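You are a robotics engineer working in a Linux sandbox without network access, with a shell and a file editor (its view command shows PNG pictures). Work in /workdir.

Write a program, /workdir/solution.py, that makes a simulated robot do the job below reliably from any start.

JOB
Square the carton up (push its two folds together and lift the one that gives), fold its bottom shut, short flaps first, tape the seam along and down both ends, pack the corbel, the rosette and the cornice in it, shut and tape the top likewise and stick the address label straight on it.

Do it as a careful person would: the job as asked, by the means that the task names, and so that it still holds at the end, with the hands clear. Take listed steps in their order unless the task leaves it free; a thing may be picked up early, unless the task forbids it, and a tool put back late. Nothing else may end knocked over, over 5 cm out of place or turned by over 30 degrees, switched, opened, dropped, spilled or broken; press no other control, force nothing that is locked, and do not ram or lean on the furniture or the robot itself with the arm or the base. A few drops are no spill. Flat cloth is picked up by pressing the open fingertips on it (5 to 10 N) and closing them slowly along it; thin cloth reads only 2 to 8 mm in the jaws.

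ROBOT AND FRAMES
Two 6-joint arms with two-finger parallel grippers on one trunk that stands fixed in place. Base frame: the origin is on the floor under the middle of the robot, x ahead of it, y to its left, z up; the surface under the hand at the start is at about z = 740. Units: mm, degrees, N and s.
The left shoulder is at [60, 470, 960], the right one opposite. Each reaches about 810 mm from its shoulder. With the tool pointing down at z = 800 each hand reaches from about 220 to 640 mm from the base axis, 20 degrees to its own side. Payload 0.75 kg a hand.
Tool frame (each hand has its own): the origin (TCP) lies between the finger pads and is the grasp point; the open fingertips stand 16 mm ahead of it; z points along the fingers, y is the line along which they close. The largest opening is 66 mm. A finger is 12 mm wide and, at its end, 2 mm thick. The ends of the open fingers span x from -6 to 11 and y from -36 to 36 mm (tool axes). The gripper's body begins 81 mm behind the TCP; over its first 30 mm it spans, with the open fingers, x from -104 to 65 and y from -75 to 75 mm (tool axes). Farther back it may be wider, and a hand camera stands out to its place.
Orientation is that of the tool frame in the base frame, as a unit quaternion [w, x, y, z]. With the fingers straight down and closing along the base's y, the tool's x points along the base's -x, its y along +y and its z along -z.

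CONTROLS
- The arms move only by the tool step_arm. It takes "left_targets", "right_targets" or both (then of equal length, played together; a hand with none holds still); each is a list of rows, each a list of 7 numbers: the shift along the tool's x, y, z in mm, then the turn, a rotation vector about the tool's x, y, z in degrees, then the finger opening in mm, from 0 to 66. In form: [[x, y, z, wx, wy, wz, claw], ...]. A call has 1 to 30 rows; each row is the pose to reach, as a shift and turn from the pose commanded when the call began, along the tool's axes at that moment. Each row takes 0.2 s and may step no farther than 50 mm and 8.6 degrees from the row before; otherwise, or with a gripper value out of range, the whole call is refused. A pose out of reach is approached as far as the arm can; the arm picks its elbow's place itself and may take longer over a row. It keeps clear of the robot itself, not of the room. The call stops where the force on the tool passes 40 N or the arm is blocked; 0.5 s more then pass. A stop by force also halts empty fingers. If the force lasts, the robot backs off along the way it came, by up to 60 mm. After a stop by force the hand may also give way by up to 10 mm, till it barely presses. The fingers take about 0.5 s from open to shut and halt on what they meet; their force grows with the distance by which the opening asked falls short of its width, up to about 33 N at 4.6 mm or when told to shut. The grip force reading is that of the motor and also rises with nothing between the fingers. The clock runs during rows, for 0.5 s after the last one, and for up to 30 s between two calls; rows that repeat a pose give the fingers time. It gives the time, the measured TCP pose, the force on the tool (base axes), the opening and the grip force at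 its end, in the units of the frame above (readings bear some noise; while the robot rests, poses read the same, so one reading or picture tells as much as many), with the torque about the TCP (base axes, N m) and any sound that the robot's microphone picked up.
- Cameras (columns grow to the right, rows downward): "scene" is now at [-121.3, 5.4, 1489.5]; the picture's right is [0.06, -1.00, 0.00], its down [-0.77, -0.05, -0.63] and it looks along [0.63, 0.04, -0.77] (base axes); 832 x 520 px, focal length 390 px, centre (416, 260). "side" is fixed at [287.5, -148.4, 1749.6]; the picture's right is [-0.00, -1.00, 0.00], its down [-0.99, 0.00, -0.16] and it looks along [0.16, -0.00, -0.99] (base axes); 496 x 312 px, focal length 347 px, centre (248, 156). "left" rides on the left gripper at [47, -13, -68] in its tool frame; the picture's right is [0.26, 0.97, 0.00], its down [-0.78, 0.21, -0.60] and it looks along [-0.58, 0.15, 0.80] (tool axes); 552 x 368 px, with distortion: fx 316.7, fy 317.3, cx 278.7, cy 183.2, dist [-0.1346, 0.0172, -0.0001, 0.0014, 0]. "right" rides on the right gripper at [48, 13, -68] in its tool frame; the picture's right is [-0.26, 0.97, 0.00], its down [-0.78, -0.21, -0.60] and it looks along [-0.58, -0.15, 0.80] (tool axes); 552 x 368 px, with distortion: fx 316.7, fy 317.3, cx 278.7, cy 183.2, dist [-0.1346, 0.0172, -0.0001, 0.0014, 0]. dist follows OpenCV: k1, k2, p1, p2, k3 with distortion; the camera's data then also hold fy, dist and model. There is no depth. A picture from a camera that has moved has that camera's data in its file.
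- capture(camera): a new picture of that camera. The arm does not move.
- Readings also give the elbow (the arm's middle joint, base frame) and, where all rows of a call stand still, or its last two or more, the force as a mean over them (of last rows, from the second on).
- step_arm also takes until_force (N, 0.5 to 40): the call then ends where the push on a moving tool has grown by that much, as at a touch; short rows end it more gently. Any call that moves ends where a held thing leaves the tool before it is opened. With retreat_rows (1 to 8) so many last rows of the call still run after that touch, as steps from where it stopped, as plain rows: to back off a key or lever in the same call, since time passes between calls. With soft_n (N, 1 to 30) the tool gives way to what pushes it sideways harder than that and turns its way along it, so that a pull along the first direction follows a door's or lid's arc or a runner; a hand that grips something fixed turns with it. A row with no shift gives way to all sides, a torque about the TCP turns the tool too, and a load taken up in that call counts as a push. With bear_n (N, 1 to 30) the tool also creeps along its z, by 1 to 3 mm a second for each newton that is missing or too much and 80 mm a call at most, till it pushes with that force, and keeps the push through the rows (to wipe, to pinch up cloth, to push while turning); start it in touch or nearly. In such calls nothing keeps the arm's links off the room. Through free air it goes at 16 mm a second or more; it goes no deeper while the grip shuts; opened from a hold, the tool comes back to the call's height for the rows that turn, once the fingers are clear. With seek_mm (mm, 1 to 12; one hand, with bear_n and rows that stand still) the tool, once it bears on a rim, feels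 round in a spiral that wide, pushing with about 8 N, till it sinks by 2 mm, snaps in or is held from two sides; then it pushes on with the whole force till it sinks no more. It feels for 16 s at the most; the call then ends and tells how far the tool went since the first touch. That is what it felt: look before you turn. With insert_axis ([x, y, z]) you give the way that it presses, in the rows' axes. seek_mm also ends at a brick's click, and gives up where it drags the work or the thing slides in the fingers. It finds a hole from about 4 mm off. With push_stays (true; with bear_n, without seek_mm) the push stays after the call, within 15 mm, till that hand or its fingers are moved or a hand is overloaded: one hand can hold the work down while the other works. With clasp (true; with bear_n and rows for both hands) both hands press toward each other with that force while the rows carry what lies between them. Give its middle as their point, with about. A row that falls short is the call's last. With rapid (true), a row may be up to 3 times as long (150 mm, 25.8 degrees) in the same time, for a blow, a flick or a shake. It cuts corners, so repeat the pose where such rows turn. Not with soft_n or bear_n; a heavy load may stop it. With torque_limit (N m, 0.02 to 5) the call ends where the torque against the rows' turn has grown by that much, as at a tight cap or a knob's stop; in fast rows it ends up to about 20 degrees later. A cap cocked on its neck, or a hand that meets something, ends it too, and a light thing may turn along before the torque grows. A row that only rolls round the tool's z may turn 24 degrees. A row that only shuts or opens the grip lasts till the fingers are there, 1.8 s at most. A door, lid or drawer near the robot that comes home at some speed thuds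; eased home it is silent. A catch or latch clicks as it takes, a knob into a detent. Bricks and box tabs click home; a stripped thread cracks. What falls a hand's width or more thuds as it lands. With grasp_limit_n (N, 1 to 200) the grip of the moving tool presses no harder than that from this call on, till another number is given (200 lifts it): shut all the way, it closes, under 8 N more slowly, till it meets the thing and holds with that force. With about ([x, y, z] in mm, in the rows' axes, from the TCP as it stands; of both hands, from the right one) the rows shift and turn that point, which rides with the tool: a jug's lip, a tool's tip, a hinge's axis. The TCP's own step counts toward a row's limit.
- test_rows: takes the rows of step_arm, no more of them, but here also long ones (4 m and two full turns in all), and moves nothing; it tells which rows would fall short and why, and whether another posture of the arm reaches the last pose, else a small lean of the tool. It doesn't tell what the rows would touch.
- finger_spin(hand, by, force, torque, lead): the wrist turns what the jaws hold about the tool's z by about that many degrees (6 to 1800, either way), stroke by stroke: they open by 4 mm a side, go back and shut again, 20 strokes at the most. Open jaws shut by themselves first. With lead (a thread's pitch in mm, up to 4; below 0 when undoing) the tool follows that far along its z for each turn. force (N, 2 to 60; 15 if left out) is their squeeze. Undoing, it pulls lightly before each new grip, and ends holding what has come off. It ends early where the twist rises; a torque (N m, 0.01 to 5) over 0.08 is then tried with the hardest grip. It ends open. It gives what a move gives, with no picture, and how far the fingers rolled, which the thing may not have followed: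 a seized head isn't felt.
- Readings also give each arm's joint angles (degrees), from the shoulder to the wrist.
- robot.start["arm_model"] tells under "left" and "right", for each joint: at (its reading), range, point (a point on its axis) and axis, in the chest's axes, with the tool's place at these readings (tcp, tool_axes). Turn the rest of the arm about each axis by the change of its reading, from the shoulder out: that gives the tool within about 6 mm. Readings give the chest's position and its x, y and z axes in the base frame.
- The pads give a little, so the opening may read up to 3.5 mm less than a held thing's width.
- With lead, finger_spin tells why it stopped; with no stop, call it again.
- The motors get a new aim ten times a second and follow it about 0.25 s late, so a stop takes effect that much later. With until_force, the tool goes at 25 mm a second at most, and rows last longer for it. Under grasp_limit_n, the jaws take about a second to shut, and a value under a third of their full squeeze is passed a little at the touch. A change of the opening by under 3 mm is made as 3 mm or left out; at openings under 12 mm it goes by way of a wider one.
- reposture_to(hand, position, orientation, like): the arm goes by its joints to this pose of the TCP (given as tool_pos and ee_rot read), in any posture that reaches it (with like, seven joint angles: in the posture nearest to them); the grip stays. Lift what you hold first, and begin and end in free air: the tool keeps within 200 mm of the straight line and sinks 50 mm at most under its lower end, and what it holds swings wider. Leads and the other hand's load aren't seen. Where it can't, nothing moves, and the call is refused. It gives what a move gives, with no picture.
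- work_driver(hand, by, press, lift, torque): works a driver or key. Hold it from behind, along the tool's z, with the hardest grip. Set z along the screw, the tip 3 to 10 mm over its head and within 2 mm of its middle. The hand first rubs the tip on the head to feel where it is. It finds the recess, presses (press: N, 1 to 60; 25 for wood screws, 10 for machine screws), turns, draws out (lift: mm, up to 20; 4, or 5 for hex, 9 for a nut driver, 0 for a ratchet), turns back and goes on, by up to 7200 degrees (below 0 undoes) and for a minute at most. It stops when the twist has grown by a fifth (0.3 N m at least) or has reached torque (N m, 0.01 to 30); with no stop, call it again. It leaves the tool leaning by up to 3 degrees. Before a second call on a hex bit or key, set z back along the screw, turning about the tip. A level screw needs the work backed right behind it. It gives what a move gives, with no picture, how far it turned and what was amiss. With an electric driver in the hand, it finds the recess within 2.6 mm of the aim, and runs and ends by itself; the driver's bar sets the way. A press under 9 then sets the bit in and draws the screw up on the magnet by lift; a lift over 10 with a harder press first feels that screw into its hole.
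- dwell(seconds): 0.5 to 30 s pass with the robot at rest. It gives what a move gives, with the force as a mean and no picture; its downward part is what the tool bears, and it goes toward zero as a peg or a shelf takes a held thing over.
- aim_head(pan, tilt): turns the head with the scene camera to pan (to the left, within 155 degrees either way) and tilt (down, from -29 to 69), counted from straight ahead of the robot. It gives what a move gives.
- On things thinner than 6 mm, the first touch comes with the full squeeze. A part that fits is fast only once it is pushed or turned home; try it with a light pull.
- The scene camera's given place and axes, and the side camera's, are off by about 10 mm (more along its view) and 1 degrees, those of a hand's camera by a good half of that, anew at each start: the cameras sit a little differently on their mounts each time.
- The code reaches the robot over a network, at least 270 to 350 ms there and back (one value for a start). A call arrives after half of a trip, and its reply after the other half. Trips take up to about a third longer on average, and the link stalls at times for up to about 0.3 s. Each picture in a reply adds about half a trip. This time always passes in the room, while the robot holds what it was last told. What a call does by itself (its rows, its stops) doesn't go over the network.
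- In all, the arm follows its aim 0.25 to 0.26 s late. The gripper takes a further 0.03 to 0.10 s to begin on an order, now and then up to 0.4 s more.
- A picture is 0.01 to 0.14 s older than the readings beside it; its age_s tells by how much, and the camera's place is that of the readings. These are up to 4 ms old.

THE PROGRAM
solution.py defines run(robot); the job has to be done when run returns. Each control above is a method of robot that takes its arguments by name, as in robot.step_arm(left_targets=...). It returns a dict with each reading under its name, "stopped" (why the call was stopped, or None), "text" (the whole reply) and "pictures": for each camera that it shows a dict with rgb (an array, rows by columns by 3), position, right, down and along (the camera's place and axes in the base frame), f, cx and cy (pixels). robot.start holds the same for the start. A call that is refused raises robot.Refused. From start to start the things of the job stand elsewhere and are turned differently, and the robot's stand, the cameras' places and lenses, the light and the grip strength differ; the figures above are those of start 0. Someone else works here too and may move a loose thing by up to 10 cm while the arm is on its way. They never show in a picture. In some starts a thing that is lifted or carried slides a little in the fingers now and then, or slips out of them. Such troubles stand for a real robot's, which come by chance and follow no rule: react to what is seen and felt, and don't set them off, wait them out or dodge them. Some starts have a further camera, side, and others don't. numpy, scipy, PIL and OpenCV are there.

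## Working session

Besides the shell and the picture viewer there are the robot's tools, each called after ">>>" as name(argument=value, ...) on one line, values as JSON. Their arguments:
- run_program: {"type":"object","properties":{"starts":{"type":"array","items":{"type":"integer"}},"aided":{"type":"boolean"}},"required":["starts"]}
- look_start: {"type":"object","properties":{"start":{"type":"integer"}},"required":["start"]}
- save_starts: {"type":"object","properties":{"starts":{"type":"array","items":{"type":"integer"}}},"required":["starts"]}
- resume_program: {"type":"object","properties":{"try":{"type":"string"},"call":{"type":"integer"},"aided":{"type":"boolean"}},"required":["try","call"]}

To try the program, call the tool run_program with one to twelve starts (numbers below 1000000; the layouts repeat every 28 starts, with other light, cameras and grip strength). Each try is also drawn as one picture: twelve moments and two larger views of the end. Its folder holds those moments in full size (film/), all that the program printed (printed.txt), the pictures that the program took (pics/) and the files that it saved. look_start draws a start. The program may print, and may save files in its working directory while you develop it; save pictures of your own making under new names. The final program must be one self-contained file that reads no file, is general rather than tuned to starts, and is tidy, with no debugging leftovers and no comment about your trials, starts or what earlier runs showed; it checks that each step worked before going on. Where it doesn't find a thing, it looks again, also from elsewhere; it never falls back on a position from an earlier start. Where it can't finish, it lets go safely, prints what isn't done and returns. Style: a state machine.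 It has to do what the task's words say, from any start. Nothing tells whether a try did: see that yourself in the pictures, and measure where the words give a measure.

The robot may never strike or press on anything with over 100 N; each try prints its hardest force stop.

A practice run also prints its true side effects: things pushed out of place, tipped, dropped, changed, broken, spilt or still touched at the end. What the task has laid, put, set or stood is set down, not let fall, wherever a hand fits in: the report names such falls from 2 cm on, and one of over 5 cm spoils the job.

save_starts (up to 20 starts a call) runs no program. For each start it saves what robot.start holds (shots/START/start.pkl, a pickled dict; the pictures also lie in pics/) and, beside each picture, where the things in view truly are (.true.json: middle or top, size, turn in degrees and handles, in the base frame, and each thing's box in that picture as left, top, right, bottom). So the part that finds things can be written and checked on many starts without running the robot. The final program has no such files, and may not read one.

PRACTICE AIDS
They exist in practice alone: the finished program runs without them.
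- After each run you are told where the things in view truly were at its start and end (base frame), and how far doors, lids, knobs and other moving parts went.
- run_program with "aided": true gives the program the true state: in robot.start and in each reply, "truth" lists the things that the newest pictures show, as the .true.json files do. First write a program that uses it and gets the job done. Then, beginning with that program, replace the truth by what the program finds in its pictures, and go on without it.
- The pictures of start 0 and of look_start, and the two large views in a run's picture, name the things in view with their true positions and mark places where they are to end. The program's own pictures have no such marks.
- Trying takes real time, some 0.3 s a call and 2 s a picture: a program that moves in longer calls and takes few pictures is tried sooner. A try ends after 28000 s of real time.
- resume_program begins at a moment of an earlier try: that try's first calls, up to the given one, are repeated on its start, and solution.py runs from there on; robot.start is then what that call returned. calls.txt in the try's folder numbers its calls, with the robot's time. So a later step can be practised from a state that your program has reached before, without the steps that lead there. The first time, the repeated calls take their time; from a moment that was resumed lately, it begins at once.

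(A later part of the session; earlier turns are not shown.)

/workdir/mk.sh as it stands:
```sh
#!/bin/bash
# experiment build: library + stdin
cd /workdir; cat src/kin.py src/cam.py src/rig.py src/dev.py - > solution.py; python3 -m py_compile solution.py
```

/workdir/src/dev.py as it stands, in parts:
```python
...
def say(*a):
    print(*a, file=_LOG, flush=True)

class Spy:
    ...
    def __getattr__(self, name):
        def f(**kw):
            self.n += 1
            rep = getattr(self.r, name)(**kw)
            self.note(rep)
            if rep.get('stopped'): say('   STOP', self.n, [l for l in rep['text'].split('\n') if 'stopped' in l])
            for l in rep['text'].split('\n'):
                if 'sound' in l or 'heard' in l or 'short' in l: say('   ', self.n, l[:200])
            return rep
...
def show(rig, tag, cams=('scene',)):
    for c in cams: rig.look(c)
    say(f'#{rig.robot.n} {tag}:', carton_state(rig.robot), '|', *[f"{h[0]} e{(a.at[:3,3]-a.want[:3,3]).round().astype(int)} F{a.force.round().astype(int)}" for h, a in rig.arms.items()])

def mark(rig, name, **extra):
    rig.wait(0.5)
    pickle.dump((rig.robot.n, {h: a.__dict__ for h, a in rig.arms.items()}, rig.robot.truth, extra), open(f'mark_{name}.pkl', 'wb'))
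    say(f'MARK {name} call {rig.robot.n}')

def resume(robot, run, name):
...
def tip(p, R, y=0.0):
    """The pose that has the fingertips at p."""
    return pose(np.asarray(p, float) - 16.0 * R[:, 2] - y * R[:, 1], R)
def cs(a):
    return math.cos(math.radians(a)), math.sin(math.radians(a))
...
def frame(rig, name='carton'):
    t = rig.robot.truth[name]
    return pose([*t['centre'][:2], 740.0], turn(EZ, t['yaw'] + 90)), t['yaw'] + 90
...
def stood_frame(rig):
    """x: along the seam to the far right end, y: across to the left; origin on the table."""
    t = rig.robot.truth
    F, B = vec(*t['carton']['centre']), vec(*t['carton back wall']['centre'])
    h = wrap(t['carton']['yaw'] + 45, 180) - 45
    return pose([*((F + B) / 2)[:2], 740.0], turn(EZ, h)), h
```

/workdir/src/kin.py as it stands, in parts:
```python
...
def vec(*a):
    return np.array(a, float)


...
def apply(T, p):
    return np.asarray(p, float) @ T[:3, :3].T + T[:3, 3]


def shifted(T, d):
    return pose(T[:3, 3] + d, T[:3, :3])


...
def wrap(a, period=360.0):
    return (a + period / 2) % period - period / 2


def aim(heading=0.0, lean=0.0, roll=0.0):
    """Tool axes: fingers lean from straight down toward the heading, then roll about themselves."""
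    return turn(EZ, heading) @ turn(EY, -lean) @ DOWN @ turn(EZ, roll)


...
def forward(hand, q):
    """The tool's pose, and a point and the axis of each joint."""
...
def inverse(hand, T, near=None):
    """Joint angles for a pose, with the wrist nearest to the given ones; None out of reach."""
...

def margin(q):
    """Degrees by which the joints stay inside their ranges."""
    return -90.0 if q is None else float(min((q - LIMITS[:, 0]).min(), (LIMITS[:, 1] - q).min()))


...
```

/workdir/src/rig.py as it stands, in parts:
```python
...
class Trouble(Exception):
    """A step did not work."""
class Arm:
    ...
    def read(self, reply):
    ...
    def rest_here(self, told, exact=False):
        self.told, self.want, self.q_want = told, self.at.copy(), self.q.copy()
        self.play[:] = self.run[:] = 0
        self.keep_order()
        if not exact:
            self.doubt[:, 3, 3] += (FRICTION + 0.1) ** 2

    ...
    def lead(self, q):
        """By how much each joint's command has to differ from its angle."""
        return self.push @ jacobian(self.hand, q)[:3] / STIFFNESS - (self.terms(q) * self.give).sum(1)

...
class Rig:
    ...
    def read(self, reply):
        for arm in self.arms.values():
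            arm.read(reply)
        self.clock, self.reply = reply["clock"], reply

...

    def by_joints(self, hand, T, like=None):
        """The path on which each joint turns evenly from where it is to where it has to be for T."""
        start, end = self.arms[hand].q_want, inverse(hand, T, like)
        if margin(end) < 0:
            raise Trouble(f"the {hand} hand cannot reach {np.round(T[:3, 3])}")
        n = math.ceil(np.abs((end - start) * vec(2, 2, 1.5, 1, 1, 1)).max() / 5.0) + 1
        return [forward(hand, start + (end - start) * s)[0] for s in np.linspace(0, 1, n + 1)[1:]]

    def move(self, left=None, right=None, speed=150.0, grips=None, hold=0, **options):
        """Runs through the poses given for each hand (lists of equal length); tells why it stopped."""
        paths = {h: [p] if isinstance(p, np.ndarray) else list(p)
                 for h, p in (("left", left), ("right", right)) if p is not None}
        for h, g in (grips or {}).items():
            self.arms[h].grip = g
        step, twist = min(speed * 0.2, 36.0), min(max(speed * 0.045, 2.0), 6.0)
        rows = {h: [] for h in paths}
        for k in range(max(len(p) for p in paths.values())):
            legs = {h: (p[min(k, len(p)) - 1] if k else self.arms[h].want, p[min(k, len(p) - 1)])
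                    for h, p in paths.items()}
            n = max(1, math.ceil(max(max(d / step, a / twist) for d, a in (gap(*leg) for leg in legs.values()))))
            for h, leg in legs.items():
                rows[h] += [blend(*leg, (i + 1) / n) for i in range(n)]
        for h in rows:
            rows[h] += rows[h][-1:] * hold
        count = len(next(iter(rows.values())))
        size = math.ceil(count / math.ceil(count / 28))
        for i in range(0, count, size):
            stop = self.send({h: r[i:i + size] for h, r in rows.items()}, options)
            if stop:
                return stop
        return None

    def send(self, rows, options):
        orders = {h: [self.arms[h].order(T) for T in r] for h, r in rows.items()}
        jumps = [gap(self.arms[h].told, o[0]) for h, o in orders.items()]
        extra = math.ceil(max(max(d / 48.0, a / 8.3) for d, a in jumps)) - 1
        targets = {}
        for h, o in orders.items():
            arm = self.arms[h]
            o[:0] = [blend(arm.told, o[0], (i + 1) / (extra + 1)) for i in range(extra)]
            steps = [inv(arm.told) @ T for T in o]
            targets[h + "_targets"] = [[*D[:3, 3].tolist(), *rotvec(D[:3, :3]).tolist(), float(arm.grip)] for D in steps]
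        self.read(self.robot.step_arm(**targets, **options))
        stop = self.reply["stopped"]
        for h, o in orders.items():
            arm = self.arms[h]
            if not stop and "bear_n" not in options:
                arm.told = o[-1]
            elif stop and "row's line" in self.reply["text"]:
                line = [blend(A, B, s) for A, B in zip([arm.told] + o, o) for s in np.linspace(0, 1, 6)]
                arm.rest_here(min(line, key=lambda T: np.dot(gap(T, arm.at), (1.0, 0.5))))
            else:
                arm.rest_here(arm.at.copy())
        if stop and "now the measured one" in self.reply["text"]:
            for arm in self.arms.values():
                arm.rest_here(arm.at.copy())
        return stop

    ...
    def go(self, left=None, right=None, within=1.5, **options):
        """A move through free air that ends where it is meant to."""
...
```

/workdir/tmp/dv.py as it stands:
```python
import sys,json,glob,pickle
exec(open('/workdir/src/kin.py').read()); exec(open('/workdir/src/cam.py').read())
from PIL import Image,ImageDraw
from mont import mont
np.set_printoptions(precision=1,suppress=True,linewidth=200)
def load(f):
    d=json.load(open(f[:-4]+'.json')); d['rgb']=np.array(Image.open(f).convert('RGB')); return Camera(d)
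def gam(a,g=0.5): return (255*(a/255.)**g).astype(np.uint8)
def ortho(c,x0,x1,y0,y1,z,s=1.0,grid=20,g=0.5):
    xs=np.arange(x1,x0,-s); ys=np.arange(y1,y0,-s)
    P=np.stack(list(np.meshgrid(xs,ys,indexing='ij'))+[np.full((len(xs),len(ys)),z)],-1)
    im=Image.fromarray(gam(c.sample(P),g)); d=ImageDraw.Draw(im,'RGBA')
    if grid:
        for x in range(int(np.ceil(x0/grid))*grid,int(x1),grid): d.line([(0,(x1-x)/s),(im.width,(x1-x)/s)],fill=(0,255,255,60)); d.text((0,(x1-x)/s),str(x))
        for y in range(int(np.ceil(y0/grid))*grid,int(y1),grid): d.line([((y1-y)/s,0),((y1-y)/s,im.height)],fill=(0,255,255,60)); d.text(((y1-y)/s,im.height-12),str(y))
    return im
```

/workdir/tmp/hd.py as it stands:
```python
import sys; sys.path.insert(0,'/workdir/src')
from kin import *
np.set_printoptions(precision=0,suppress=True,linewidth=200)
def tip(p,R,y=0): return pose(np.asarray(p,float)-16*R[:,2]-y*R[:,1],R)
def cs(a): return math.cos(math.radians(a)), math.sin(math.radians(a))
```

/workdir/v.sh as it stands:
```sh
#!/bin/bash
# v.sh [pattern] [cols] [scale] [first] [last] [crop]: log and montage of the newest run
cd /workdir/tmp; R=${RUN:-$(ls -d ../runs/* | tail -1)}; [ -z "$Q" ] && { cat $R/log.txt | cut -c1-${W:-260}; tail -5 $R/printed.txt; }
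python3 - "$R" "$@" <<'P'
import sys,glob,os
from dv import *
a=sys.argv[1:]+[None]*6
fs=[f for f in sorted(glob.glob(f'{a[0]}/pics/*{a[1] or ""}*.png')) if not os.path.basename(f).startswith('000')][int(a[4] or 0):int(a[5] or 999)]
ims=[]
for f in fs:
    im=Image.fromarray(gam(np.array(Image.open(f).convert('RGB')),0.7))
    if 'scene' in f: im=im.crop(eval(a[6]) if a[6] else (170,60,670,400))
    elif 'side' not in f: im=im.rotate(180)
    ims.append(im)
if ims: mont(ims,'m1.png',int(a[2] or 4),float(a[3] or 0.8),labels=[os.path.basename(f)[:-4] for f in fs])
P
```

View /workdir/tmp/m1.png

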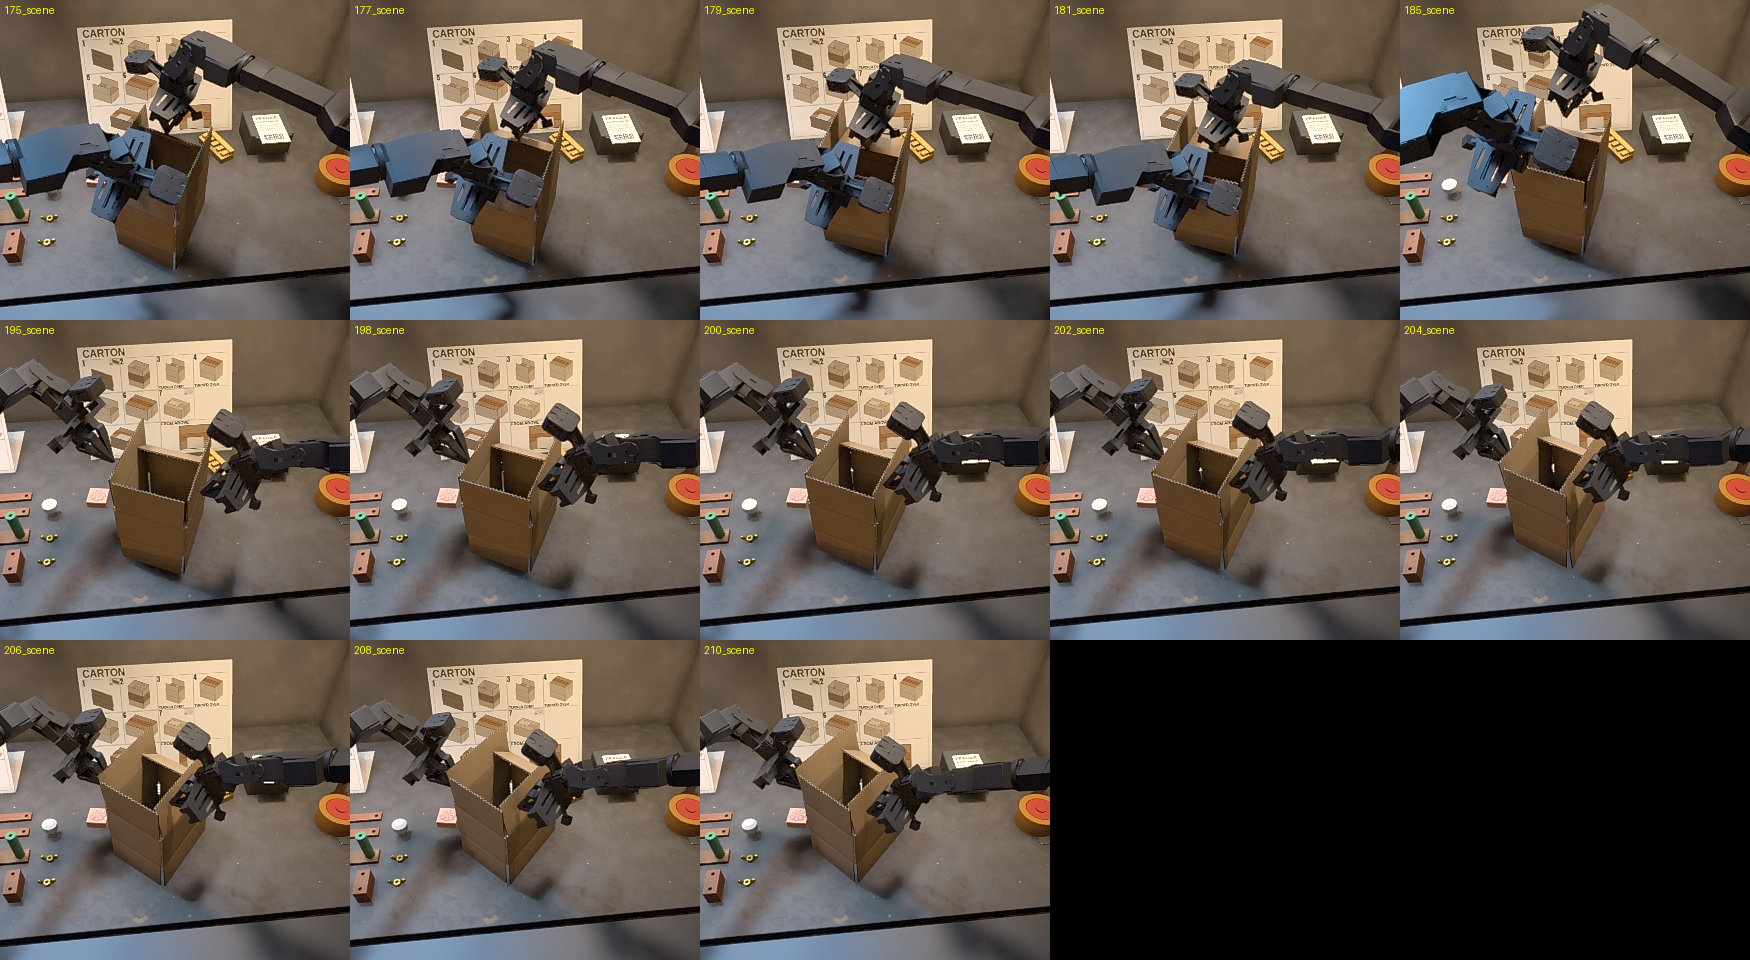

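```bash
cd /workdir; cat > tmp/run.py <<'E'
def run(robot):
    rig,_=resume(robot,'018','stood'); L,R=rig.left,rig.right
    K,h=stood_frame(rig); say(K[:3,3],h)
    Z=172
    def kp(s,n,z,hd,lean,roll,y=0): return tip(apply(K,vec(s,n,z)),aim(h+hd,lean,roll),y)
    def kv(*a): return K[:3,:3]@vec(*a)
    def short(e,b,r,off=3.5,up=0):
        c,s=cs(b); return kp(e*(106.5-r*s+off*c),0,Z-4+r*c+off*s+up,*((0,20,90) if e<0 else (90,8,90)))
    for e,hand,T in ((-1,'left',short(-1,0,60,25,60)),(1,'right',short(1,50,50,10,50))):
        say(hand,inverse(hand,T))
        rig.go(**{hand:rig.by_joints(hand,T)},grips={hand:0})
    rig.go(short(-1,0,60,20),short(1,38,50,10)); show(rig,'ready')
    for bs in ((45,60),(75,90),(100,),(110,)):
        rig.move(right=[short(1,b,50) for b in bs],speed=50); show(rig,f'far{bs[-1]}')
    K,h=stood_frame(rig)
    for bs in ((0,15,30),(45,60),(75,90),(100,)):
        c,s=cs(bs[-1]); L.push=kv(c,0,-s)*2.5
        rig.move([short(-1,b,60-b/9) for b in bs],speed=50); show(rig,f'near{bs[-1]}')
    mark(rig,'short')
    L.push=vec(0,0,0)
    rig.move(shifted(L.want,kv(-8,0,40)),shifted(R.want,kv(8,0,40)),speed=40)
    rig.move(shifted(L.want,kv(-30,0,60)),shifted(R.want,kv(0,-10,40)),speed=60);show(rig,'up')
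    K,h=stood_frame(rig)
    def long(e,b,r,off=3.5,up=0):
        c,s=cs(b); return kp(0,e*(76.5-r*s+off*c),Z+r*c+off*s+up,-90*e,45,0)
    for e,hand in ((1,'left'),(-1,'right')):
        T=long(e,0,60,35,70); say(hand,inverse(hand,T))
        rig.go(**{hand:rig.by_joints(hand,T)})
    rig.go(long(1,0,60,20),long(-1,0,60,20)); show(rig,'ready')
    mark(rig,'long')
    rig.go(long(1,0,60),long(-1,0,60))
    for P in (3,6,9,12):
        L.push=kv(0,-P,0); R.push=kv(0,P,0)
        rig.move(long(1,5,60),long(-1,5,60),speed=60,hold=3); show(rig,f'P{P}')
E
./mk.sh < tmp/run.py
```

```text
(no output)
```

>>> resume_program(try="runs/018_start15", call=126, aided=true)

```text
start 15: the program ran to its end; ended at 279 s after 58 calls; force stops 0; side effects: sample carton back bottom is still touched; sample carton front bottom is still touched; picture: runs/020_start15/film.png
truly, at the start (base frame, mm): corbel middle [631.0, -51.0, 765.0], turned -94.0 degrees; carton inside top [398.0, -140.0, 818.0], turned -90.0 degrees; rosette middle [560.0, 111.0, 751.0], turned -10.0 degrees; cornice middle [644.0, -221.0, 757.0], turned -154.0 degrees; address label middle [635.0, -365.0, 815.0], turned -90.0 degrees; mould stock middle [485.0, 760.0, 811.0], turned -90.0 degrees; mould slipper middle [405.0, 560.0, 800.0], turned -90.0 degrees; zinc cornice profile middle [485.0, 820.0, 794.0], turned -90.0 degrees; carton back bottom flap middle [354.0, -290.0, 751.0], turned to 0.0 degrees (shut 90.0, open 0.0); carton back wall middle [440.0, -290.0, 751.0], turned to 178.0 degrees (shut 90.0, open 0.0); packing piece middle [420.0, 880.0, 805.0], turned -90.0 degrees; carton back top flap middle [526.0, -290.0, 751.0], turned to 0.0 degrees (shut 90.0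, open 0.0); red tape gun middle [449.0, -521.0, 769.0], turned 2.0 degrees; carton front bottom flap middle [354.0, -140.0, 742.0], turned to 0.0 degrees (shut 90.0, open 0.0); red pillar middle [455.0, 360.0, 784.0], turned -90.0 degrees; carton left bottom flap middle [358.0, -110.0, 748.0], turned to 0.0 degrees (shut 90.0, open 0.0)
truly, at the end (base frame, mm): carton middle [425.0, 58.0, 869.0], turned 147.0 degrees; corbel middle [631.0, -51.0, 765.0], turned -94.0 degrees; carton inside top [383.0, -7.0, 909.0], turned 147.0 degrees; rosette middle [560.0, 111.0, 751.0], turned -10.0 degrees; cornice middle [644.0, -221.0, 757.0], turned -154.0 degrees; address label middle [635.0, -365.0, 815.0], turned -90.0 degrees; carton front bottom flap middle [423.0, 54.0, 955.0], turned to 3.3 degrees (shut 90.0, open 0.0); carton back bottom flap middle [342.0, -71.0, 951.0], turned to 3.2 degrees (shut 90.0, open 0.0); carton back wall middle [342.0, -71.0, 865.0], turned to 90.3 degrees (shut 90.0, open 0.0); carton left bottom flap middle [451.0, -52.0, 939.0], turned to 41.8 degrees (shut 90.0, open 0.0); carton right bottom flap middle [311.0, 37.0, 942.0], turned to 36.4 degrees (shut 90.0, open 0.0); carton right wall middle [293.0, 51.0, 867.0], turned to 89.8 degrees (shut 90.0, open 0.0); carton left wall middle [473.0, -64.0, 867.0], turned to 89.8 degrees (shut 90.0, open 0.0); carton front top flap middle [426.0, 59.0, 782.0], turned to 1.5 degrees (shut 90.0, open 0.0); carton back top flap middle [343.0, -69.0, 778.0], turned to -0.4 degrees (shut 90.0, open 0.0); carton right top flap middle [294.0, 53.0, 784.0], turned to -0.0 degrees (shut 90.0, open 0.0)
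truly, parts that move: carton back bottom flap turns from 90 (shut) to 0 (open) degrees: 0 at the start, -24.2 to 3.2 on the way, 3.2 at the end; carton back wall turns from 90 (shut) to 0 (open) degrees: 178 at the start, 90.3 to 178 on the way, 90.3 at the end; carton back top flap turns from 90 (shut) to 0 (open) degrees: 0 at the start, -5.7 to 0 on the way, -0.4 at the end; carton front bottom flap turns from 90 (shut) to 0 (open) degrees: 0 at the start, -7.9 to 3.3 on the way, 3.3 at the end; carton left bottom flap turns from 90 (shut) to 0 (open) degrees: 0 at the start, 0 to 42.6 on the way, 41.8 at the end; carton right bottom flap turns from 90 (shut) to 0 (open) degrees: -0 at the start, -0 to 68.4 on the way, 36.4 at the end; carton right wall turns from 90 (shut) to 0 (open) degrees: 82.2 at the start, 78.2 to 89.8 on the way, 89.8 at the end; carton right top flap turns from 90 (shut) to 0 (open) degrees: -0 at the start, -0 to -0 on the way, -0 at the end
```

```bash
cd /workdir; ./v.sh '' 5 1 1 20 "(250,60,600,380)"
```

```text
[396.  -32.5 740. ] -32.0
left [ 67.6  13.   78.6 -12.1  72.3 -52.3]
right [44.2 40.8 37.1  1.9 94.4 76.5]
#139 ready: c[443, 28, 864] y149.0 t90 L=81 B=99 R=81 b[42 -0 -5 -0 ] t[0 -0 1 -0? ]  | l e[1 0 0] F[-4 10 -3] r e[ 0  0 -1] F[15 15  3]
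#141 far60: c[430, 40, 864] y150.0 t90 L=81 B=99 R=81 b[42 3 -5 -0 ] t[0 -0 1 -0? ]  | l e[1 0 0] F[-4  9 -2] r e[ 7 -7 -2] F[15 12  4]
#143 far90: c[417, 50, 864] y152.0 t90 L=81 B=99 R=81 b[42 13 -5 -0 ] t[0 -0 1? -0 ]  | l e[-2 -1  0] F[-5  8  1] r e[ 17 -14   3] F[15  7  7]
#145 far100: c[417, 50, 864] y152.0 t90 L=81 B=99 R=81 b[42 13 -5 -0 ] t[0 -0? 1 -0 ]  | l e[-2 -1  0] F[-6  8  0] r e[ 20 -17   7] F[10  2  8]
#147 far110: c[416, 52, 864] y153.0 t90 L=81 B=99 R=81 b[42 14 -5 0 ] t[0 -0? 1 -1 ]  | l e[-3 -2  0] F[-5  8  0] r e[ 19 -15  13] F[10  3 16]
#149 near30: c[415, 51, 864] y155.0 t90 L=78 B=102 R=78 b[43 24 -8 -3 ] t[0 -0 3 -1? ]  | l e[-9 -5 -2] F[-10  15   2] r e[ 19 -15  12] F[ 8  0 15]
#151 near60: c[416, 54, 864] y156.0 t90 L=78 B=102 R=78 b[42 48 -8 -10 ] t[0 -0 3? -6 ]  | l e[-10  -5   5] F[-11  14  12] r e[ 19 -15  12] F[ 6 -2 13]
#153 near90: c[416, 53, 864] y156.0 t90 L=79 B=101 R=79 b[42 59 -7 -15 ] t[0 -0 3? -4 ]  | l e[-8 -8 23] F[-10  12  28] r e[ 20 -16  12] F[ 5 -5 14]
#155 near100: c[416, 53, 864] y156.0 t90 L=79 B=101 R=79 b[42 68 -7 -24 ] t[0 -0 3? -4 ]  | l e[ -4 -10  24] F[-4  3 27] r e[ 20 -16  12] F[ 5 -3 12]
MARK short call 156
#159 up: c[419, 53, 864] y153.0 t90 L=83 B=97 R=83 b[42 36 -3 -10 ] t[0 -0 3? -1 ]  | l e[ 0 -1 -3] F[ 0  0 -6] r e[ 0  2 -4] F[ 3  3 -4]
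left [ 29.3  29.7  59.7  45.   88.8 -87.9]
right [ 48.8 -10.  113.8  18.4  33.5 -25.7]
#171 ready: c[419, 53, 864] y153.0 t90 L=83 B=97 R=83 b[42 36 -3 -10 ] t[0? -0 2 -1 ]  | l e[-1  0 -2] F[ 0  0 -6] r e[-1  1  0] F[-2 -1  3]
MARK long call 172
#178 P3: c[420, 57, 864] y148.0 t90 L=90 B=90 R=90 b[42 36 3 3 ] t[0? -0 2 -0 ]  | l e[ 5  6 -1] F[ 5  9 -2] r e[ 2 -1 -1] F[-11 -14  -1]
#180 P6: c[422, 57, 866] y148.0 t91 L=90 B=90 R=90 b[42 36 3 3 ] t[0? -0 2 -0 ]  | l e[7 6 1] F[-4 16 -4] r e[ 3 -1 -1] F[-11 -17  -1]
#182 P9: c[424, 58, 868] y148.0 t91 L=90 B=90 R=90 b[42 36 3 3 ] t[0? -0 2 -0 ]  | l e[8 6 3] F[ 8 13  0] r e[ 3 -1  0] F[-12 -19  -1]
#184 P12: c[425, 58, 869] y147.0 t91 L=90 B=90 R=90 b[42 36 3 3 ] t[0? -0 2 -0 ]  | l e[9 6 3] F[14 14  0] r e[ 4 -1  0] F[-13 -24   0]
```

View /workdir/tmp/m1.png

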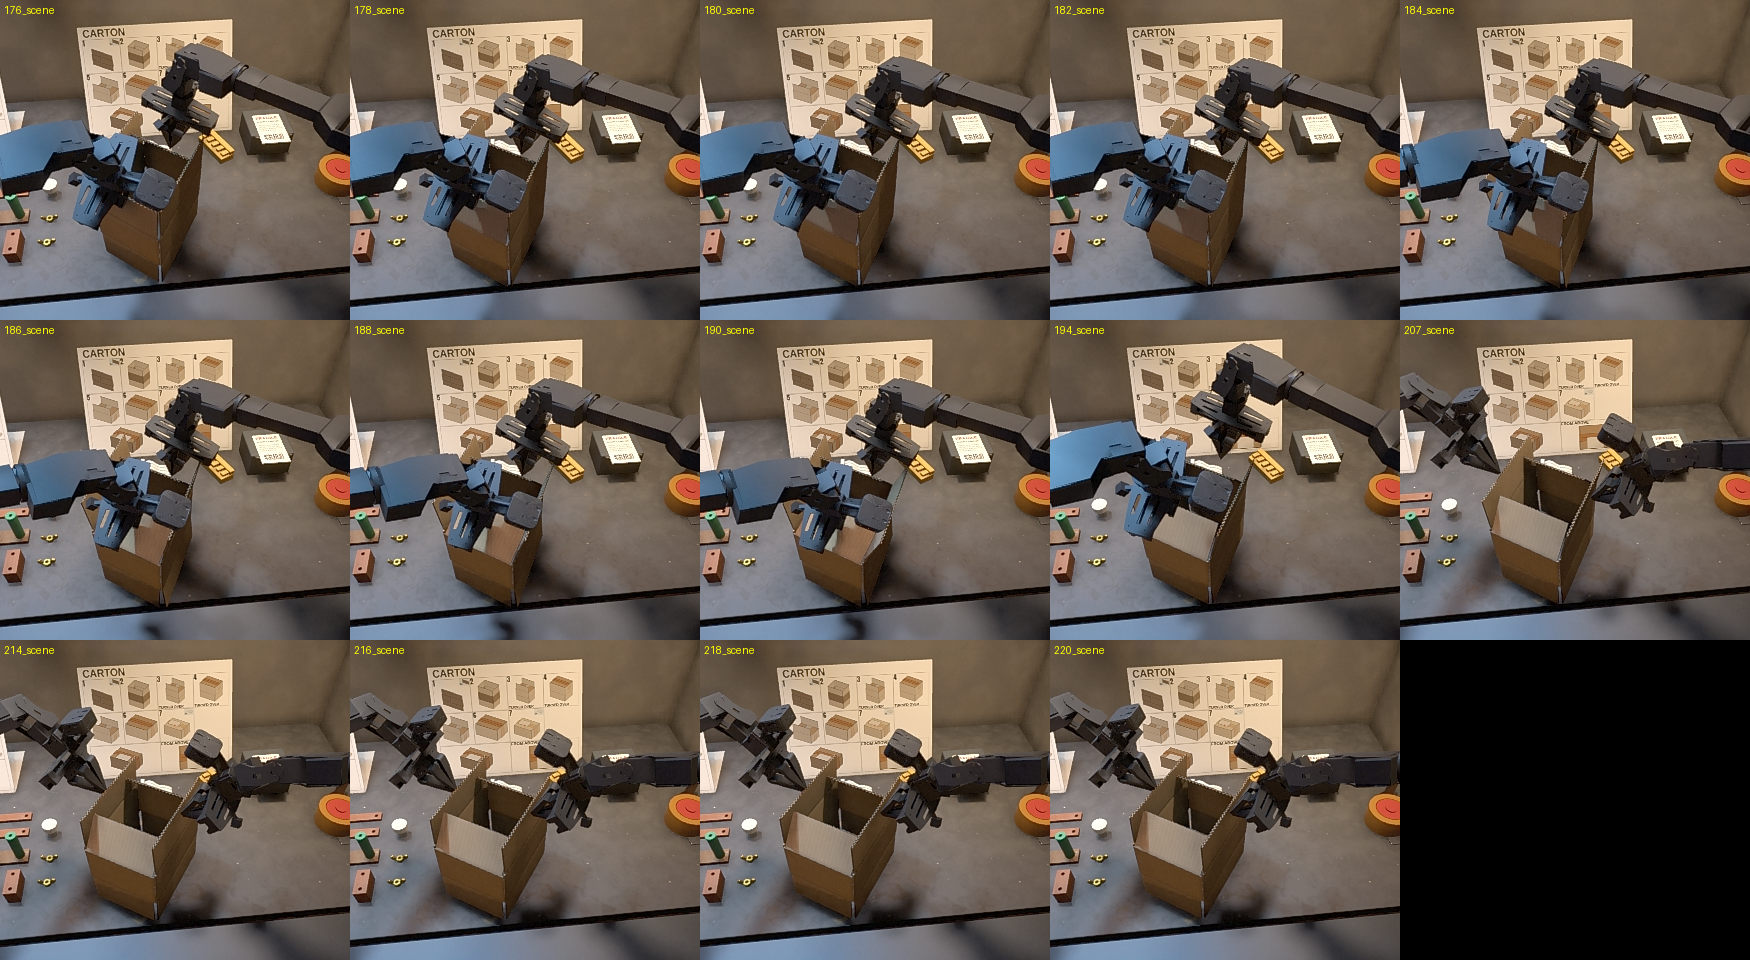

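```bash
cd /workdir
cat > tmp/run.py <<'E'
def run(robot):
    rig,_=resume(robot,'017','ready'); L,R=rig.left,rig.right
    R.push=vec(0,3,-18); rig.move(right=R.want,hold=1)
    def lp(b,r=55,off=3.5):
        C,yaw=frame(rig); H=apply(C,vec(-48,-10,154.5))
        c,s=cs(b); return tip(H+C[:3,:3]@(vec(-c,0,-s)*r+vec(-s,0,c)*off),aim(-20,min(55+b/3.6,84)))
    rig.move(left=shifted(L.want,vec(-10,10,130)))
    rig.go(left=rig.by_joints('left',lp(0,55,40)))
    def seq(a,b): return [lp(x) for x in np.linspace(a,b,int(abs(b-a)/15)+2)]
    lo=0
    for hi,wait,back in ((60,0,20),(90,0,35),(90,0,35),(90,20,35),(105,0,40),(120,0,45),(140,0,55),(160,0,60)):
        c,s=cs(hi); L.push=vec(s,0,-c)*2.5
        rig.move(left=seq(lo,hi),speed=70)
        if wait: rig.wait(wait)
        show(rig,f'to {hi}')
        L.push=vec(0,0,0)
        rig.move(left=seq(hi,back),speed=70); show(rig,f'   back'); lo=back
E
./mk.sh < tmp/run.py
```

```text
(no output)
```

>>> resume_program(try="runs/017_start15", call=64, aided=true)

```text
start 15: the program ran to its end; ended at 175 s after 39 calls; force stops 0; side effects: sample carton right bottom is still touched; picture: runs/021_start15/film.png
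truly, at the start (base frame, mm): corbel middle [631.0, -51.0, 765.0], turned -94.0 degrees; carton inside top [398.0, -140.0, 818.0], turned -90.0 degrees; rosette middle [560.0, 111.0, 751.0], turned -10.0 degrees; cornice middle [644.0, -221.0, 757.0], turned -154.0 degrees; address label middle [635.0, -365.0, 815.0], turned -90.0 degrees; mould stock middle [485.0, 760.0, 811.0], turned -90.0 degrees; mould slipper middle [405.0, 560.0, 800.0], turned -90.0 degrees; zinc cornice profile middle [485.0, 820.0, 794.0], turned -90.0 degrees; carton back bottom flap middle [354.0, -290.0, 751.0], turned to 0.0 degrees (shut 90.0, open 0.0); carton back wall middle [440.0, -290.0, 751.0], turned to 178.0 degrees (shut 90.0, open 0.0); packing piece middle [420.0, 880.0, 805.0], turned -90.0 degrees; carton back top flap middle [526.0, -290.0, 751.0], turned to 0.0 degrees (shut 90.0, open 0.0); red tape gun middle [449.0, -521.0, 769.0], turned 2.0 degrees; carton front bottom flap middle [354.0, -140.0, 742.0], turned to 0.0 degrees (shut 90.0, open 0.0); red pillar middle [455.0, 360.0, 784.0], turned -90.0 degrees; carton left bottom flap middle [358.0, -110.0, 748.0], turned to 0.0 degrees (shut 90.0, open 0.0)
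truly, at the end (base frame, mm): carton middle [566.0, -14.0, 744.0], turned -107.0 degrees; corbel middle [710.0, -81.0, 765.0], turned -96.0 degrees; carton inside top [527.0, 0.0, 822.0], turned -107.0 degrees; rosette middle [564.0, 127.0, 751.0], turned -14.0 degrees; cornice middle [644.0, -221.0, 757.0], turned -154.0 degrees; address label middle [635.0, -365.0, 815.0], turned -90.0 degrees; carton right bottom flap middle [447.0, -123.0, 815.0], turned to 1.1 degrees (shut 90.0, open 0.0); carton right wall middle [525.0, -148.0, 814.0], turned to 61.8 degrees (shut 90.0, open 0.0); carton back bottom flap middle [465.0, -54.0, 883.0], turned to -0.1 degrees (shut 90.0, open 0.0); carton front bottom flap middle [484.0, 12.0, 745.0], turned to -0.7 degrees (shut 90.0, open 0.0); carton back wall middle [548.0, -80.0, 881.0], turned to 118.2 degrees (shut 90.0, open 0.0); carton right top flap middle [604.0, -173.0, 812.0], turned to -0.0 degrees (shut 90.0, open 0.0); carton left bottom flap middle [509.0, 78.0, 812.0], turned to 3.6 degrees (shut 90.0, open 0.0); carton back top flap middle [630.0, -105.0, 880.0], turned to 0.0 degrees (shut 90.0, open 0.0); carton left wall middle [589.0, 55.0, 812.0], turned to 61.8 degrees (shut 90.0, open 0.0); brass wing nut middle [370.0, 228.0, 750.0], turned -90.0 degrees
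truly, parts that move: carton back bottom flap turns from 90 (shut) to 0 (open) degrees: 0 at the start, -0.1 to 0 on the way, -0.1 at the end; carton back wall turns from 90 (shut) to 0 (open) degrees: 178 at the start, 90.1 to 178 on the way, 118.2 at the end; carton back top flap turns from 90 (shut) to 0 (open) degrees: 0 at the start, 0 to 0 on the way, 0 at the end; carton front bottom flap turns from 90 (shut) to 0 (open) degrees: 0 at the start, -1.6 to 0.2 on the way, -0.7 at the end; carton left bottom flap turns from 90 (shut) to 0 (open) degrees: 0 at the start, 0 to 14 on the way, 3.6 at the end; carton left wall turns from 90 (shut) to 0 (open) degrees: 35 at the start, 35 to 89.9 on the way, 61.8 at the end; carton right wall turns from 90 (shut) to 0 (open) degrees: 35 at the start, 35 to 89.9 on the way, 61.8 at the end; carton left top flap turns from 90 (shut) to 0 (open) degrees: 0 at the start, 0 to 0 on the way, 0 at the end
```

```bash
cd /workdir; ./v.sh '' 6 0.8 0 20 "(230,100,560,400)"
```

```text
    67 left hand out of reach, approached as far as the arm can: row 9 (row 9: the arm can't take that pose from this posture; short by 8.0 mm and 3.0 degrees)
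#72 to 60: c[442, -42, 742] y-90.0 t0 L=90 B=90 R=90 b[0 -0 0 0 ] t[0? -0 0 0 ]  | l e[-49  57 -45] F[-2  6  6] r e[-2  6  1] F[-4 -4 30]
#74    back: c[442, -42, 742] y-90.0 t0 L=90 B=90 R=90 b[0 -0 0 0 ] t[0? -0 0 0 ]  | l e[-54  67 -33] F[-1  1 -8] r e[-2  6  1] F[-5 -3 30]
#76 to 90: c[442, -42, 742] y-90.0 t0 L=90 B=90 R=90 b[0 -0 0 0 ] t[0? -0 0 0 ]  | l e[-60  38 -42] F[-4  4  7] r e[-2  6  1] F[-4 -4 30]
#78    back: c[442, -42, 742] y-90.0 t0 L=90 B=90 R=90 b[0 -0 0 0 ] t[0? -0 0 0 ]  | l e[-53  63 -33] F[ 3 -6 -8] r e[-2  6  1] F[-4 -3 31]
#80 to 90: c[442, -42, 742] y-90.0 t0 L=90 B=90 R=90 b[0 -0 0 0 ] t[0? -0 0 0 ]  | l e[-60  37 -42] F[-2  6  6] r e[-2  6  1] F[-5 -2 31]
#82    back: c[442, -42, 742] y-90.0 t0 L=90 B=90 R=90 b[0 -0 0 0 ] t[0? -0 0 0 ]  | l e[-54  63 -33] F[ 2 -6 -8] r e[-2  6  1] F[-3 -3 31]
#85 to 90: c[443, -41, 742] y-90.0 t0 L=90 B=90 R=90 b[0 -0 0 0 ] t[0? -0 0 0 ]  | l e[-58  34 -42] F[-1  2  3] r e[-1  6  1] F[-2 -2 30]
#87    back: c[443, -41, 742] y-90.0 t0 L=90 B=90 R=90 b[0 -0 0 0 ] t[0? -0 0 0 ]  | l e[-53  61 -34] F[ 3 -6 -7] r e[-1  6  1] F[-3 -2 29]
#89 to 105: c[443, -41, 742] y-90.0 t0 L=90 B=90 R=90 b[2 -0 0 0 ] t[0? -0 0 0 ]  | l e[-64  27 -44] F[-4  6  7] r e[-1  6  1] F[-3 -3 30]
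#91    back: c[443, -41, 742] y-90.0 t0 L=90 B=90 R=90 b[1 -0 0 0 ] t[0? -0 0 0 ]  | l e[-54  61 -35] F[ 4 -7 -9] r e[-1  6  1] F[-1 -2 30]
#93 to 120: c[446, -40, 742] y-91.0 t0 L=90 B=90 R=90 b[13 -0 0 0 ] t[0? -0 0 0 ]  | l e[-77  13 -40] F[-8  9  3] r e[-1  5  1] F[-2 -2 29]
#95    back: c[446, -40, 742] y-92.0 t0 L=89 B=91 R=89 b[1 -0 0 0 ] t[0? -0 0 0 ]  | l e[-55  58 -36] F[ 4 -6 -9] r e[ 0  4 -1] F[ 0 -2 28]
#97 to 140: c[480, -22, 750] y-89.0 t4 L=69 B=111 R=69 b[6 0 0 0 ] t[0? -0 1 0 ]  | l e[-67   7 -40] F[-2  2 -6] r e[ -9  -7 -30] F[ 1 -1  3]
#99    back: c[504, -14, 750] y-94.0 t5 L=65 B=115 R=65 b[5 0 -0 0 ] t[0? -0 1? 0 ]  | l e[-55  32 -45] F[ 4 -6 -9] r e[-10  -5 -31] F[ 0 -1  3]
#101 to 160: c[540, -53, 757] y-101.0 t6 L=73 B=107 R=73 b[14 0 -2 0 ] t[0? -0 1 0 ]  | l e[-63 -36 -56] F[-1  3 -8] r e[ -7 -10 -32] F[ 0 -3  2]
#103    back: c[566, -14, 744] y-107.0 t1 L=62 B=118 R=62 b[4 1 -1 -0 ] t[0? -0 1? 0 ]  | l e[-81  -5 -55] F[ 4 -7 -9] r e[-12  -4 -33] F[-1  0  2]
```

```bash
cd /workdir; grep -n -i -A3 "^ *6[5-8]" runs/021_start15/calls.txt | cut -c1-400 | head -30; python3 tmp/jl.py left 2>&1 | head -12; cat tmp/jl.py
```

```text
65:65 88.5 s step_arm
66:66 90.3 s step_arm
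67:67 93.0 s step_arm
68:68 94.7 s step_arm
69-69 95.9 s step_arm
70-70 97.2 s step_arm
71-71 100.6 s step_arm
66 l e [-6.5 -1.3  5. ] q-qw [ 0.8 -1.1  0.5  0.1  0.  -0.4] q-qc [-0.1  1.2  0.1 -0.4] play [-1. -1.] bias [0.9 0.6] F [-1.  0. -7.]
67 l e [-35.5  68.7 -37.6] q-qw [-13.5 -16.7  33.1  60.  -50.1 -79.1] q-qc [-17.2  33.8  60.3 -50.8] play [ 1. -1.] bias [0.9 0.6] F [-4.  8.  1.]
68 l e [-66.6  59.6 -40.4] q-qw [  -7.6  -16.9   35.9  107.5  -57.2 -123. ] q-qc [-21.1  40.2 -68.6  45. ] play [ 1. -1.] bias [1.  0.7] F [ 4. -7. -2.]
69 l e [-66.8  59.3 -40. ] q-qw [  -7.7  -16.9   36.   104.5  -57.3 -120.6] q-qc [-21.2  40.4 -71.6  44.9] play [ 1. -1.] bias [1.  0.7] F [ 3. -6. -2.]
70 l e [-66.8  59.5 -40.1] q-qw [  -7.7  -16.9   36.   104.   -57.3 -120.3] q-qc [-21.2  40.4 -72.1  44.9] play [ 1. -1.] bias [1.  0.7] F [ 2. -6. -3.]
71 l e [-49.5  56.8 -45. ] q-qw [ -11.3   -9.1   31.7  110.   -97.7 -128.3] q-qc [-10.6  32.7 -69.4  11. ] play [ 1.  -0.6] bias [1.  0.7] F [-2.  6.  6.]
73 l e [-54.4  67.3 -33. ] q-qw [ -11.8  -15.4   34.7   86.   -68.6 -105.4] q-qc [-14.7  36.1 -93.8  27.6] play [-1. -1.] bias [1.  0.7] F [-1.  1. -8.]
75 l e [-60.3  37.8 -41.9] q-qw [  -9.4   -7.1   28.8  120.3 -114.8 -135.2] q-qc [ -8.3  30.2 -59.    5.2] play [ 1. -1.] bias [1.  0.7] F [-4.  4.  7.]
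77 l e [-53.3  63.4 -32.7] q-qw [ -11.6  -13.8   34.    96.5  -79.3 -115.3] q-qc [-13.2  34.6 -83.3  20.3] play [-1.   0.2] bias [1.  0.7] F [ 3. -6. -8.]
79 l e [-60.   36.5 -41.7] q-qw [  -9.3   -7.2   28.5  120.4 -114.2 -135.3] q-qc [ -8.4  29.9 -58.8   5.9] play [ 1. -1.] bias [1.  0.7] F [-2.  6.  6.]
81 l e [-53.5  63.1 -32.8] q-qw [ -11.6  -13.8   34.    96.3  -79.2 -115.5] q-qc [-13.2  34.5 -83.5  20.4] play [-1.   0.2] bias [1.  0.7] F [ 2. -6. -8.]
83 l e [-59.8  36.  -42.6] q-qw [  -9.3   -6.9   28.3  120.5 -114.4 -135.4] q-qc [ -8.1  29.7 -58.8   5.7] play [ 1. -1.] bias [1.  0.7] F [-2.  6.  6.]
import sys,pickle,glob,numpy as np
np.set_printoptions(precision=1,suppress=True,linewidth=200)
J=pickle.load(open(sorted(glob.glob('/workdir/runs/*'))[-1]+'/jlog.pkl','rb'))
for h in sys.argv[1:]:
  for j in J:
    if j['h']==h: print(j['n'],h[0],'e',j['e'],'q-qw',j['q']-j['qw'],'q-qc',(j['q']-j['qc'])[1:5],'play',j['play'][1:3],'bias',j['bias'][1:3],'F',j['F'].round())
```

```bash
cd /workdir; python3 - <<'E'
s=open('src/rig.py').read()
a=s.index('    def by_joints'); b=s.index('    def move(self')
s=s[:a]+'''    def by_joints(self, hand, T, bend=None):
        """The path on which the joints turn evenly to where T needs them; bend is the wrist's sign there."""
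        start = self.arms[hand].q_want
        end = posture(hand, T, bend or np.sign(start[4]))
        if margin(end) < 0:
            raise Trouble(f"the {hand} hand cannot reach {np.round(T[:3, 3])}")
        stations = [start, end]
        if start[4] * end[4] < 0:
            middle = start + (end - start) * start[4] / (start[4] - end[4])
            stations[1:1] = [np.r_[middle[:4], 17.5 * np.sign(q[4]), middle[5]] for q in (start, end)]
        path = []
        for a, b in zip(stations, stations[1:]):
            n = math.ceil(np.abs((b - a) * vec(2, 2, 1.5, 1, 1, 1)).max() / 5.01)
            path += [forward(hand, a + (b - a) * s)[0] for s in np.linspace(0, 1, n + 1)[1:]]
        return path

'''+s[b:]
s=s.replace('''        stop = self.reply["stopped"]
        for h, o in orders.items():
            arm = self.arms[h]
            if not stop and''','''        stop = self.reply["stopped"]
        for h, o in orders.items():
            arm = self.arms[h]
            if h + " hand out of reach" in self.reply["text"]:
                stop = stop or "out of reach"
                arm.rest_here(forward(h, arm.q + arm.lead(arm.q))[0])
            elif not self.reply["stopped"] and''')
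open('src/rig.py','w').write(s)
s=open('src/kin.py').read()
s=s.replace('''def margin(q):''','''def posture(hand, T, bend):
    """Joint angles for a pose with the wrist bent down (1) or up (-1)."""
    q = inverse(hand, T)
    if q is not None and q[4] * bend < 0:
        q[3:] = wrap(q[3] + 180), -q[4], wrap(q[5] + 180)
    return q


def margin(q):''')
open('src/kin.py','w').write(s)
s=open('src/dev.py').read()
s=s.replace("if 'sound' in l or 'heard' in l or 'short' in l: say('   ', self.n, l[:200])","if 'sound' in l or 'heard' in l or 'short' in l: say('   ', self.n, l[:500])")
open('src/dev.py','w').write(s)
E
./mk.sh < tmp/run.py; cat > tmp/t.py <<'E'
from hd import *
for b in (0,45,90,120,160):
    c,s=cs(b); T=tip(vec(394,-52,894.5)+vec(-c,0,-s)*55,aim(-20,min(55+b/3.6,84))); print(posture('left',T,-1),T[:3,3]-200*T[:3,2])
E
cd tmp; python3 t.py
```

```text
[ 76.  34.  87. 110. -47. -78.] [ 173.    9. 1018.]
[ 77.  42.  90.  85. -51. -52.] [168.  16. 938.]
[ 73.  51.  88.  68. -59. -38.] [194.  21. 877.]
[ 70.  53.  85.  62. -60. -37.] [220.  21. 869.]
[ 68.  50.  84.  62. -56. -40.] [244.  21. 898.]
```

>>> resume_program(try="runs/017_start15", call=64, aided=true)

```text
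start 15: the program ran to its end; ended at 177 s after 38 calls; force stops 0; side effects: none; picture: runs/022_start15/film.png
truly, at the start (base frame, mm): corbel middle [631.0, -51.0, 765.0], turned -94.0 degrees; carton inside top [398.0, -140.0, 818.0], turned -90.0 degrees; rosette middle [560.0, 111.0, 751.0], turned -10.0 degrees; cornice middle [644.0, -221.0, 757.0], turned -154.0 degrees; address label middle [635.0, -365.0, 815.0], turned -90.0 degrees; mould stock middle [485.0, 760.0, 811.0], turned -90.0 degrees; mould slipper middle [405.0, 560.0, 800.0], turned -90.0 degrees; zinc cornice profile middle [485.0, 820.0, 794.0], turned -90.0 degrees; carton back bottom flap middle [354.0, -290.0, 751.0], turned to 0.0 degrees (shut 90.0, open 0.0); carton back wall middle [440.0, -290.0, 751.0], turned to 178.0 degrees (shut 90.0, open 0.0); packing piece middle [420.0, 880.0, 805.0], turned -90.0 degrees; carton back top flap middle [526.0, -290.0, 751.0], turned to 0.0 degrees (shut 90.0, open 0.0); red tape gun middle [449.0, -521.0, 769.0], turned 2.0 degrees; carton front bottom flap middle [354.0, -140.0, 742.0], turned to 0.0 degrees (shut 90.0, open 0.0); red pillar middle [455.0, 360.0, 784.0], turned -90.0 degrees; carton left bottom flap middle [358.0, -110.0, 748.0], turned to 0.0 degrees (shut 90.0, open 0.0)
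truly, at the end (base frame, mm): carton middle [588.0, -58.0, 742.0], turned -85.0 degrees; corbel middle [735.0, -55.0, 765.0], turned -87.0 degrees; rosette middle [560.0, 111.0, 751.0], turned -10.0 degrees; cornice middle [644.0, -221.0, 757.0], turned -154.0 degrees; address label middle [635.0, -365.0, 815.0], turned -90.0 degrees; carton back bottom flap middle [523.0, -76.0, 861.0], turned to 62.3 degrees (shut 90.0, open 0.0); carton back wall middle [589.0, -71.0, 895.0], turned to 94.8 degrees (shut 90.0, open 0.0); carton right bottom flap middle [515.0, -180.0, 818.0], turned to -3.4 degrees (shut 90.0, open 0.0); carton left bottom flap middle [497.0, 36.0, 819.0], turned to -1.4 degrees (shut 90.0, open 0.0); carton front bottom flap middle [502.0, -66.0, 742.0], turned to 0.2 degrees (shut 90.0, open 0.0); carton left wall middle [580.0, 42.0, 819.0], turned to 85.2 degrees (shut 90.0, open 0.0); carton right wall middle [597.0, -171.0, 818.0], turned to 85.2 degrees (shut 90.0, open 0.0); carton back top flap middle [675.0, -64.0, 895.0], turned to 0.0 degrees (shut 90.0, open 0.0); carton left top flap middle [662.0, 49.0, 819.0], turned to -0.1 degrees (shut 90.0, open 0.0); carton right top flap middle [679.0, -163.0, 818.0], turned to 1.4 degrees (shut 90.0, open 0.0); carton front top flap middle [674.0, -51.0, 742.0], turned to 0.4 degrees (shut 90.0, open 0.0)
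truly, parts that move: carton back bottom flap turns from 90 (shut) to 0 (open) degrees: 0 at the start, 0 to 91.3 on the way, 62.3 at the end; carton back wall turns from 90 (shut) to 0 (open) degrees: 178 at the start, 90.3 to 178 on the way, 94.8 at the end; carton back top flap turns from 90 (shut) to 0 (open) degrees: 0 at the start, 0 to 0 on the way, 0 at the end; carton front bottom flap turns from 90 (shut) to 0 (open) degrees: 0 at the start, 0 to 0.2 on the way, 0.2 at the end; carton left bottom flap turns from 90 (shut) to 0 (open) degrees: 0 at the start, -1.4 to 0 on the way, -1.4 at the end; carton right wall turns from 90 (shut) to 0 (open) degrees: 89.7 at the start, 85.2 to 89.7 on the way, 85.2 at the end; carton right bottom flap turns from 90 (shut) to 0 (open) degrees: -0 at the start, -3.7 to -0 on the way, -3.4 at the end; carton left wall turns from 90 (shut) to 0 (open) degrees: 89.7 at the start, 85.2 to 89.7 on the way, 85.2 at the end
```

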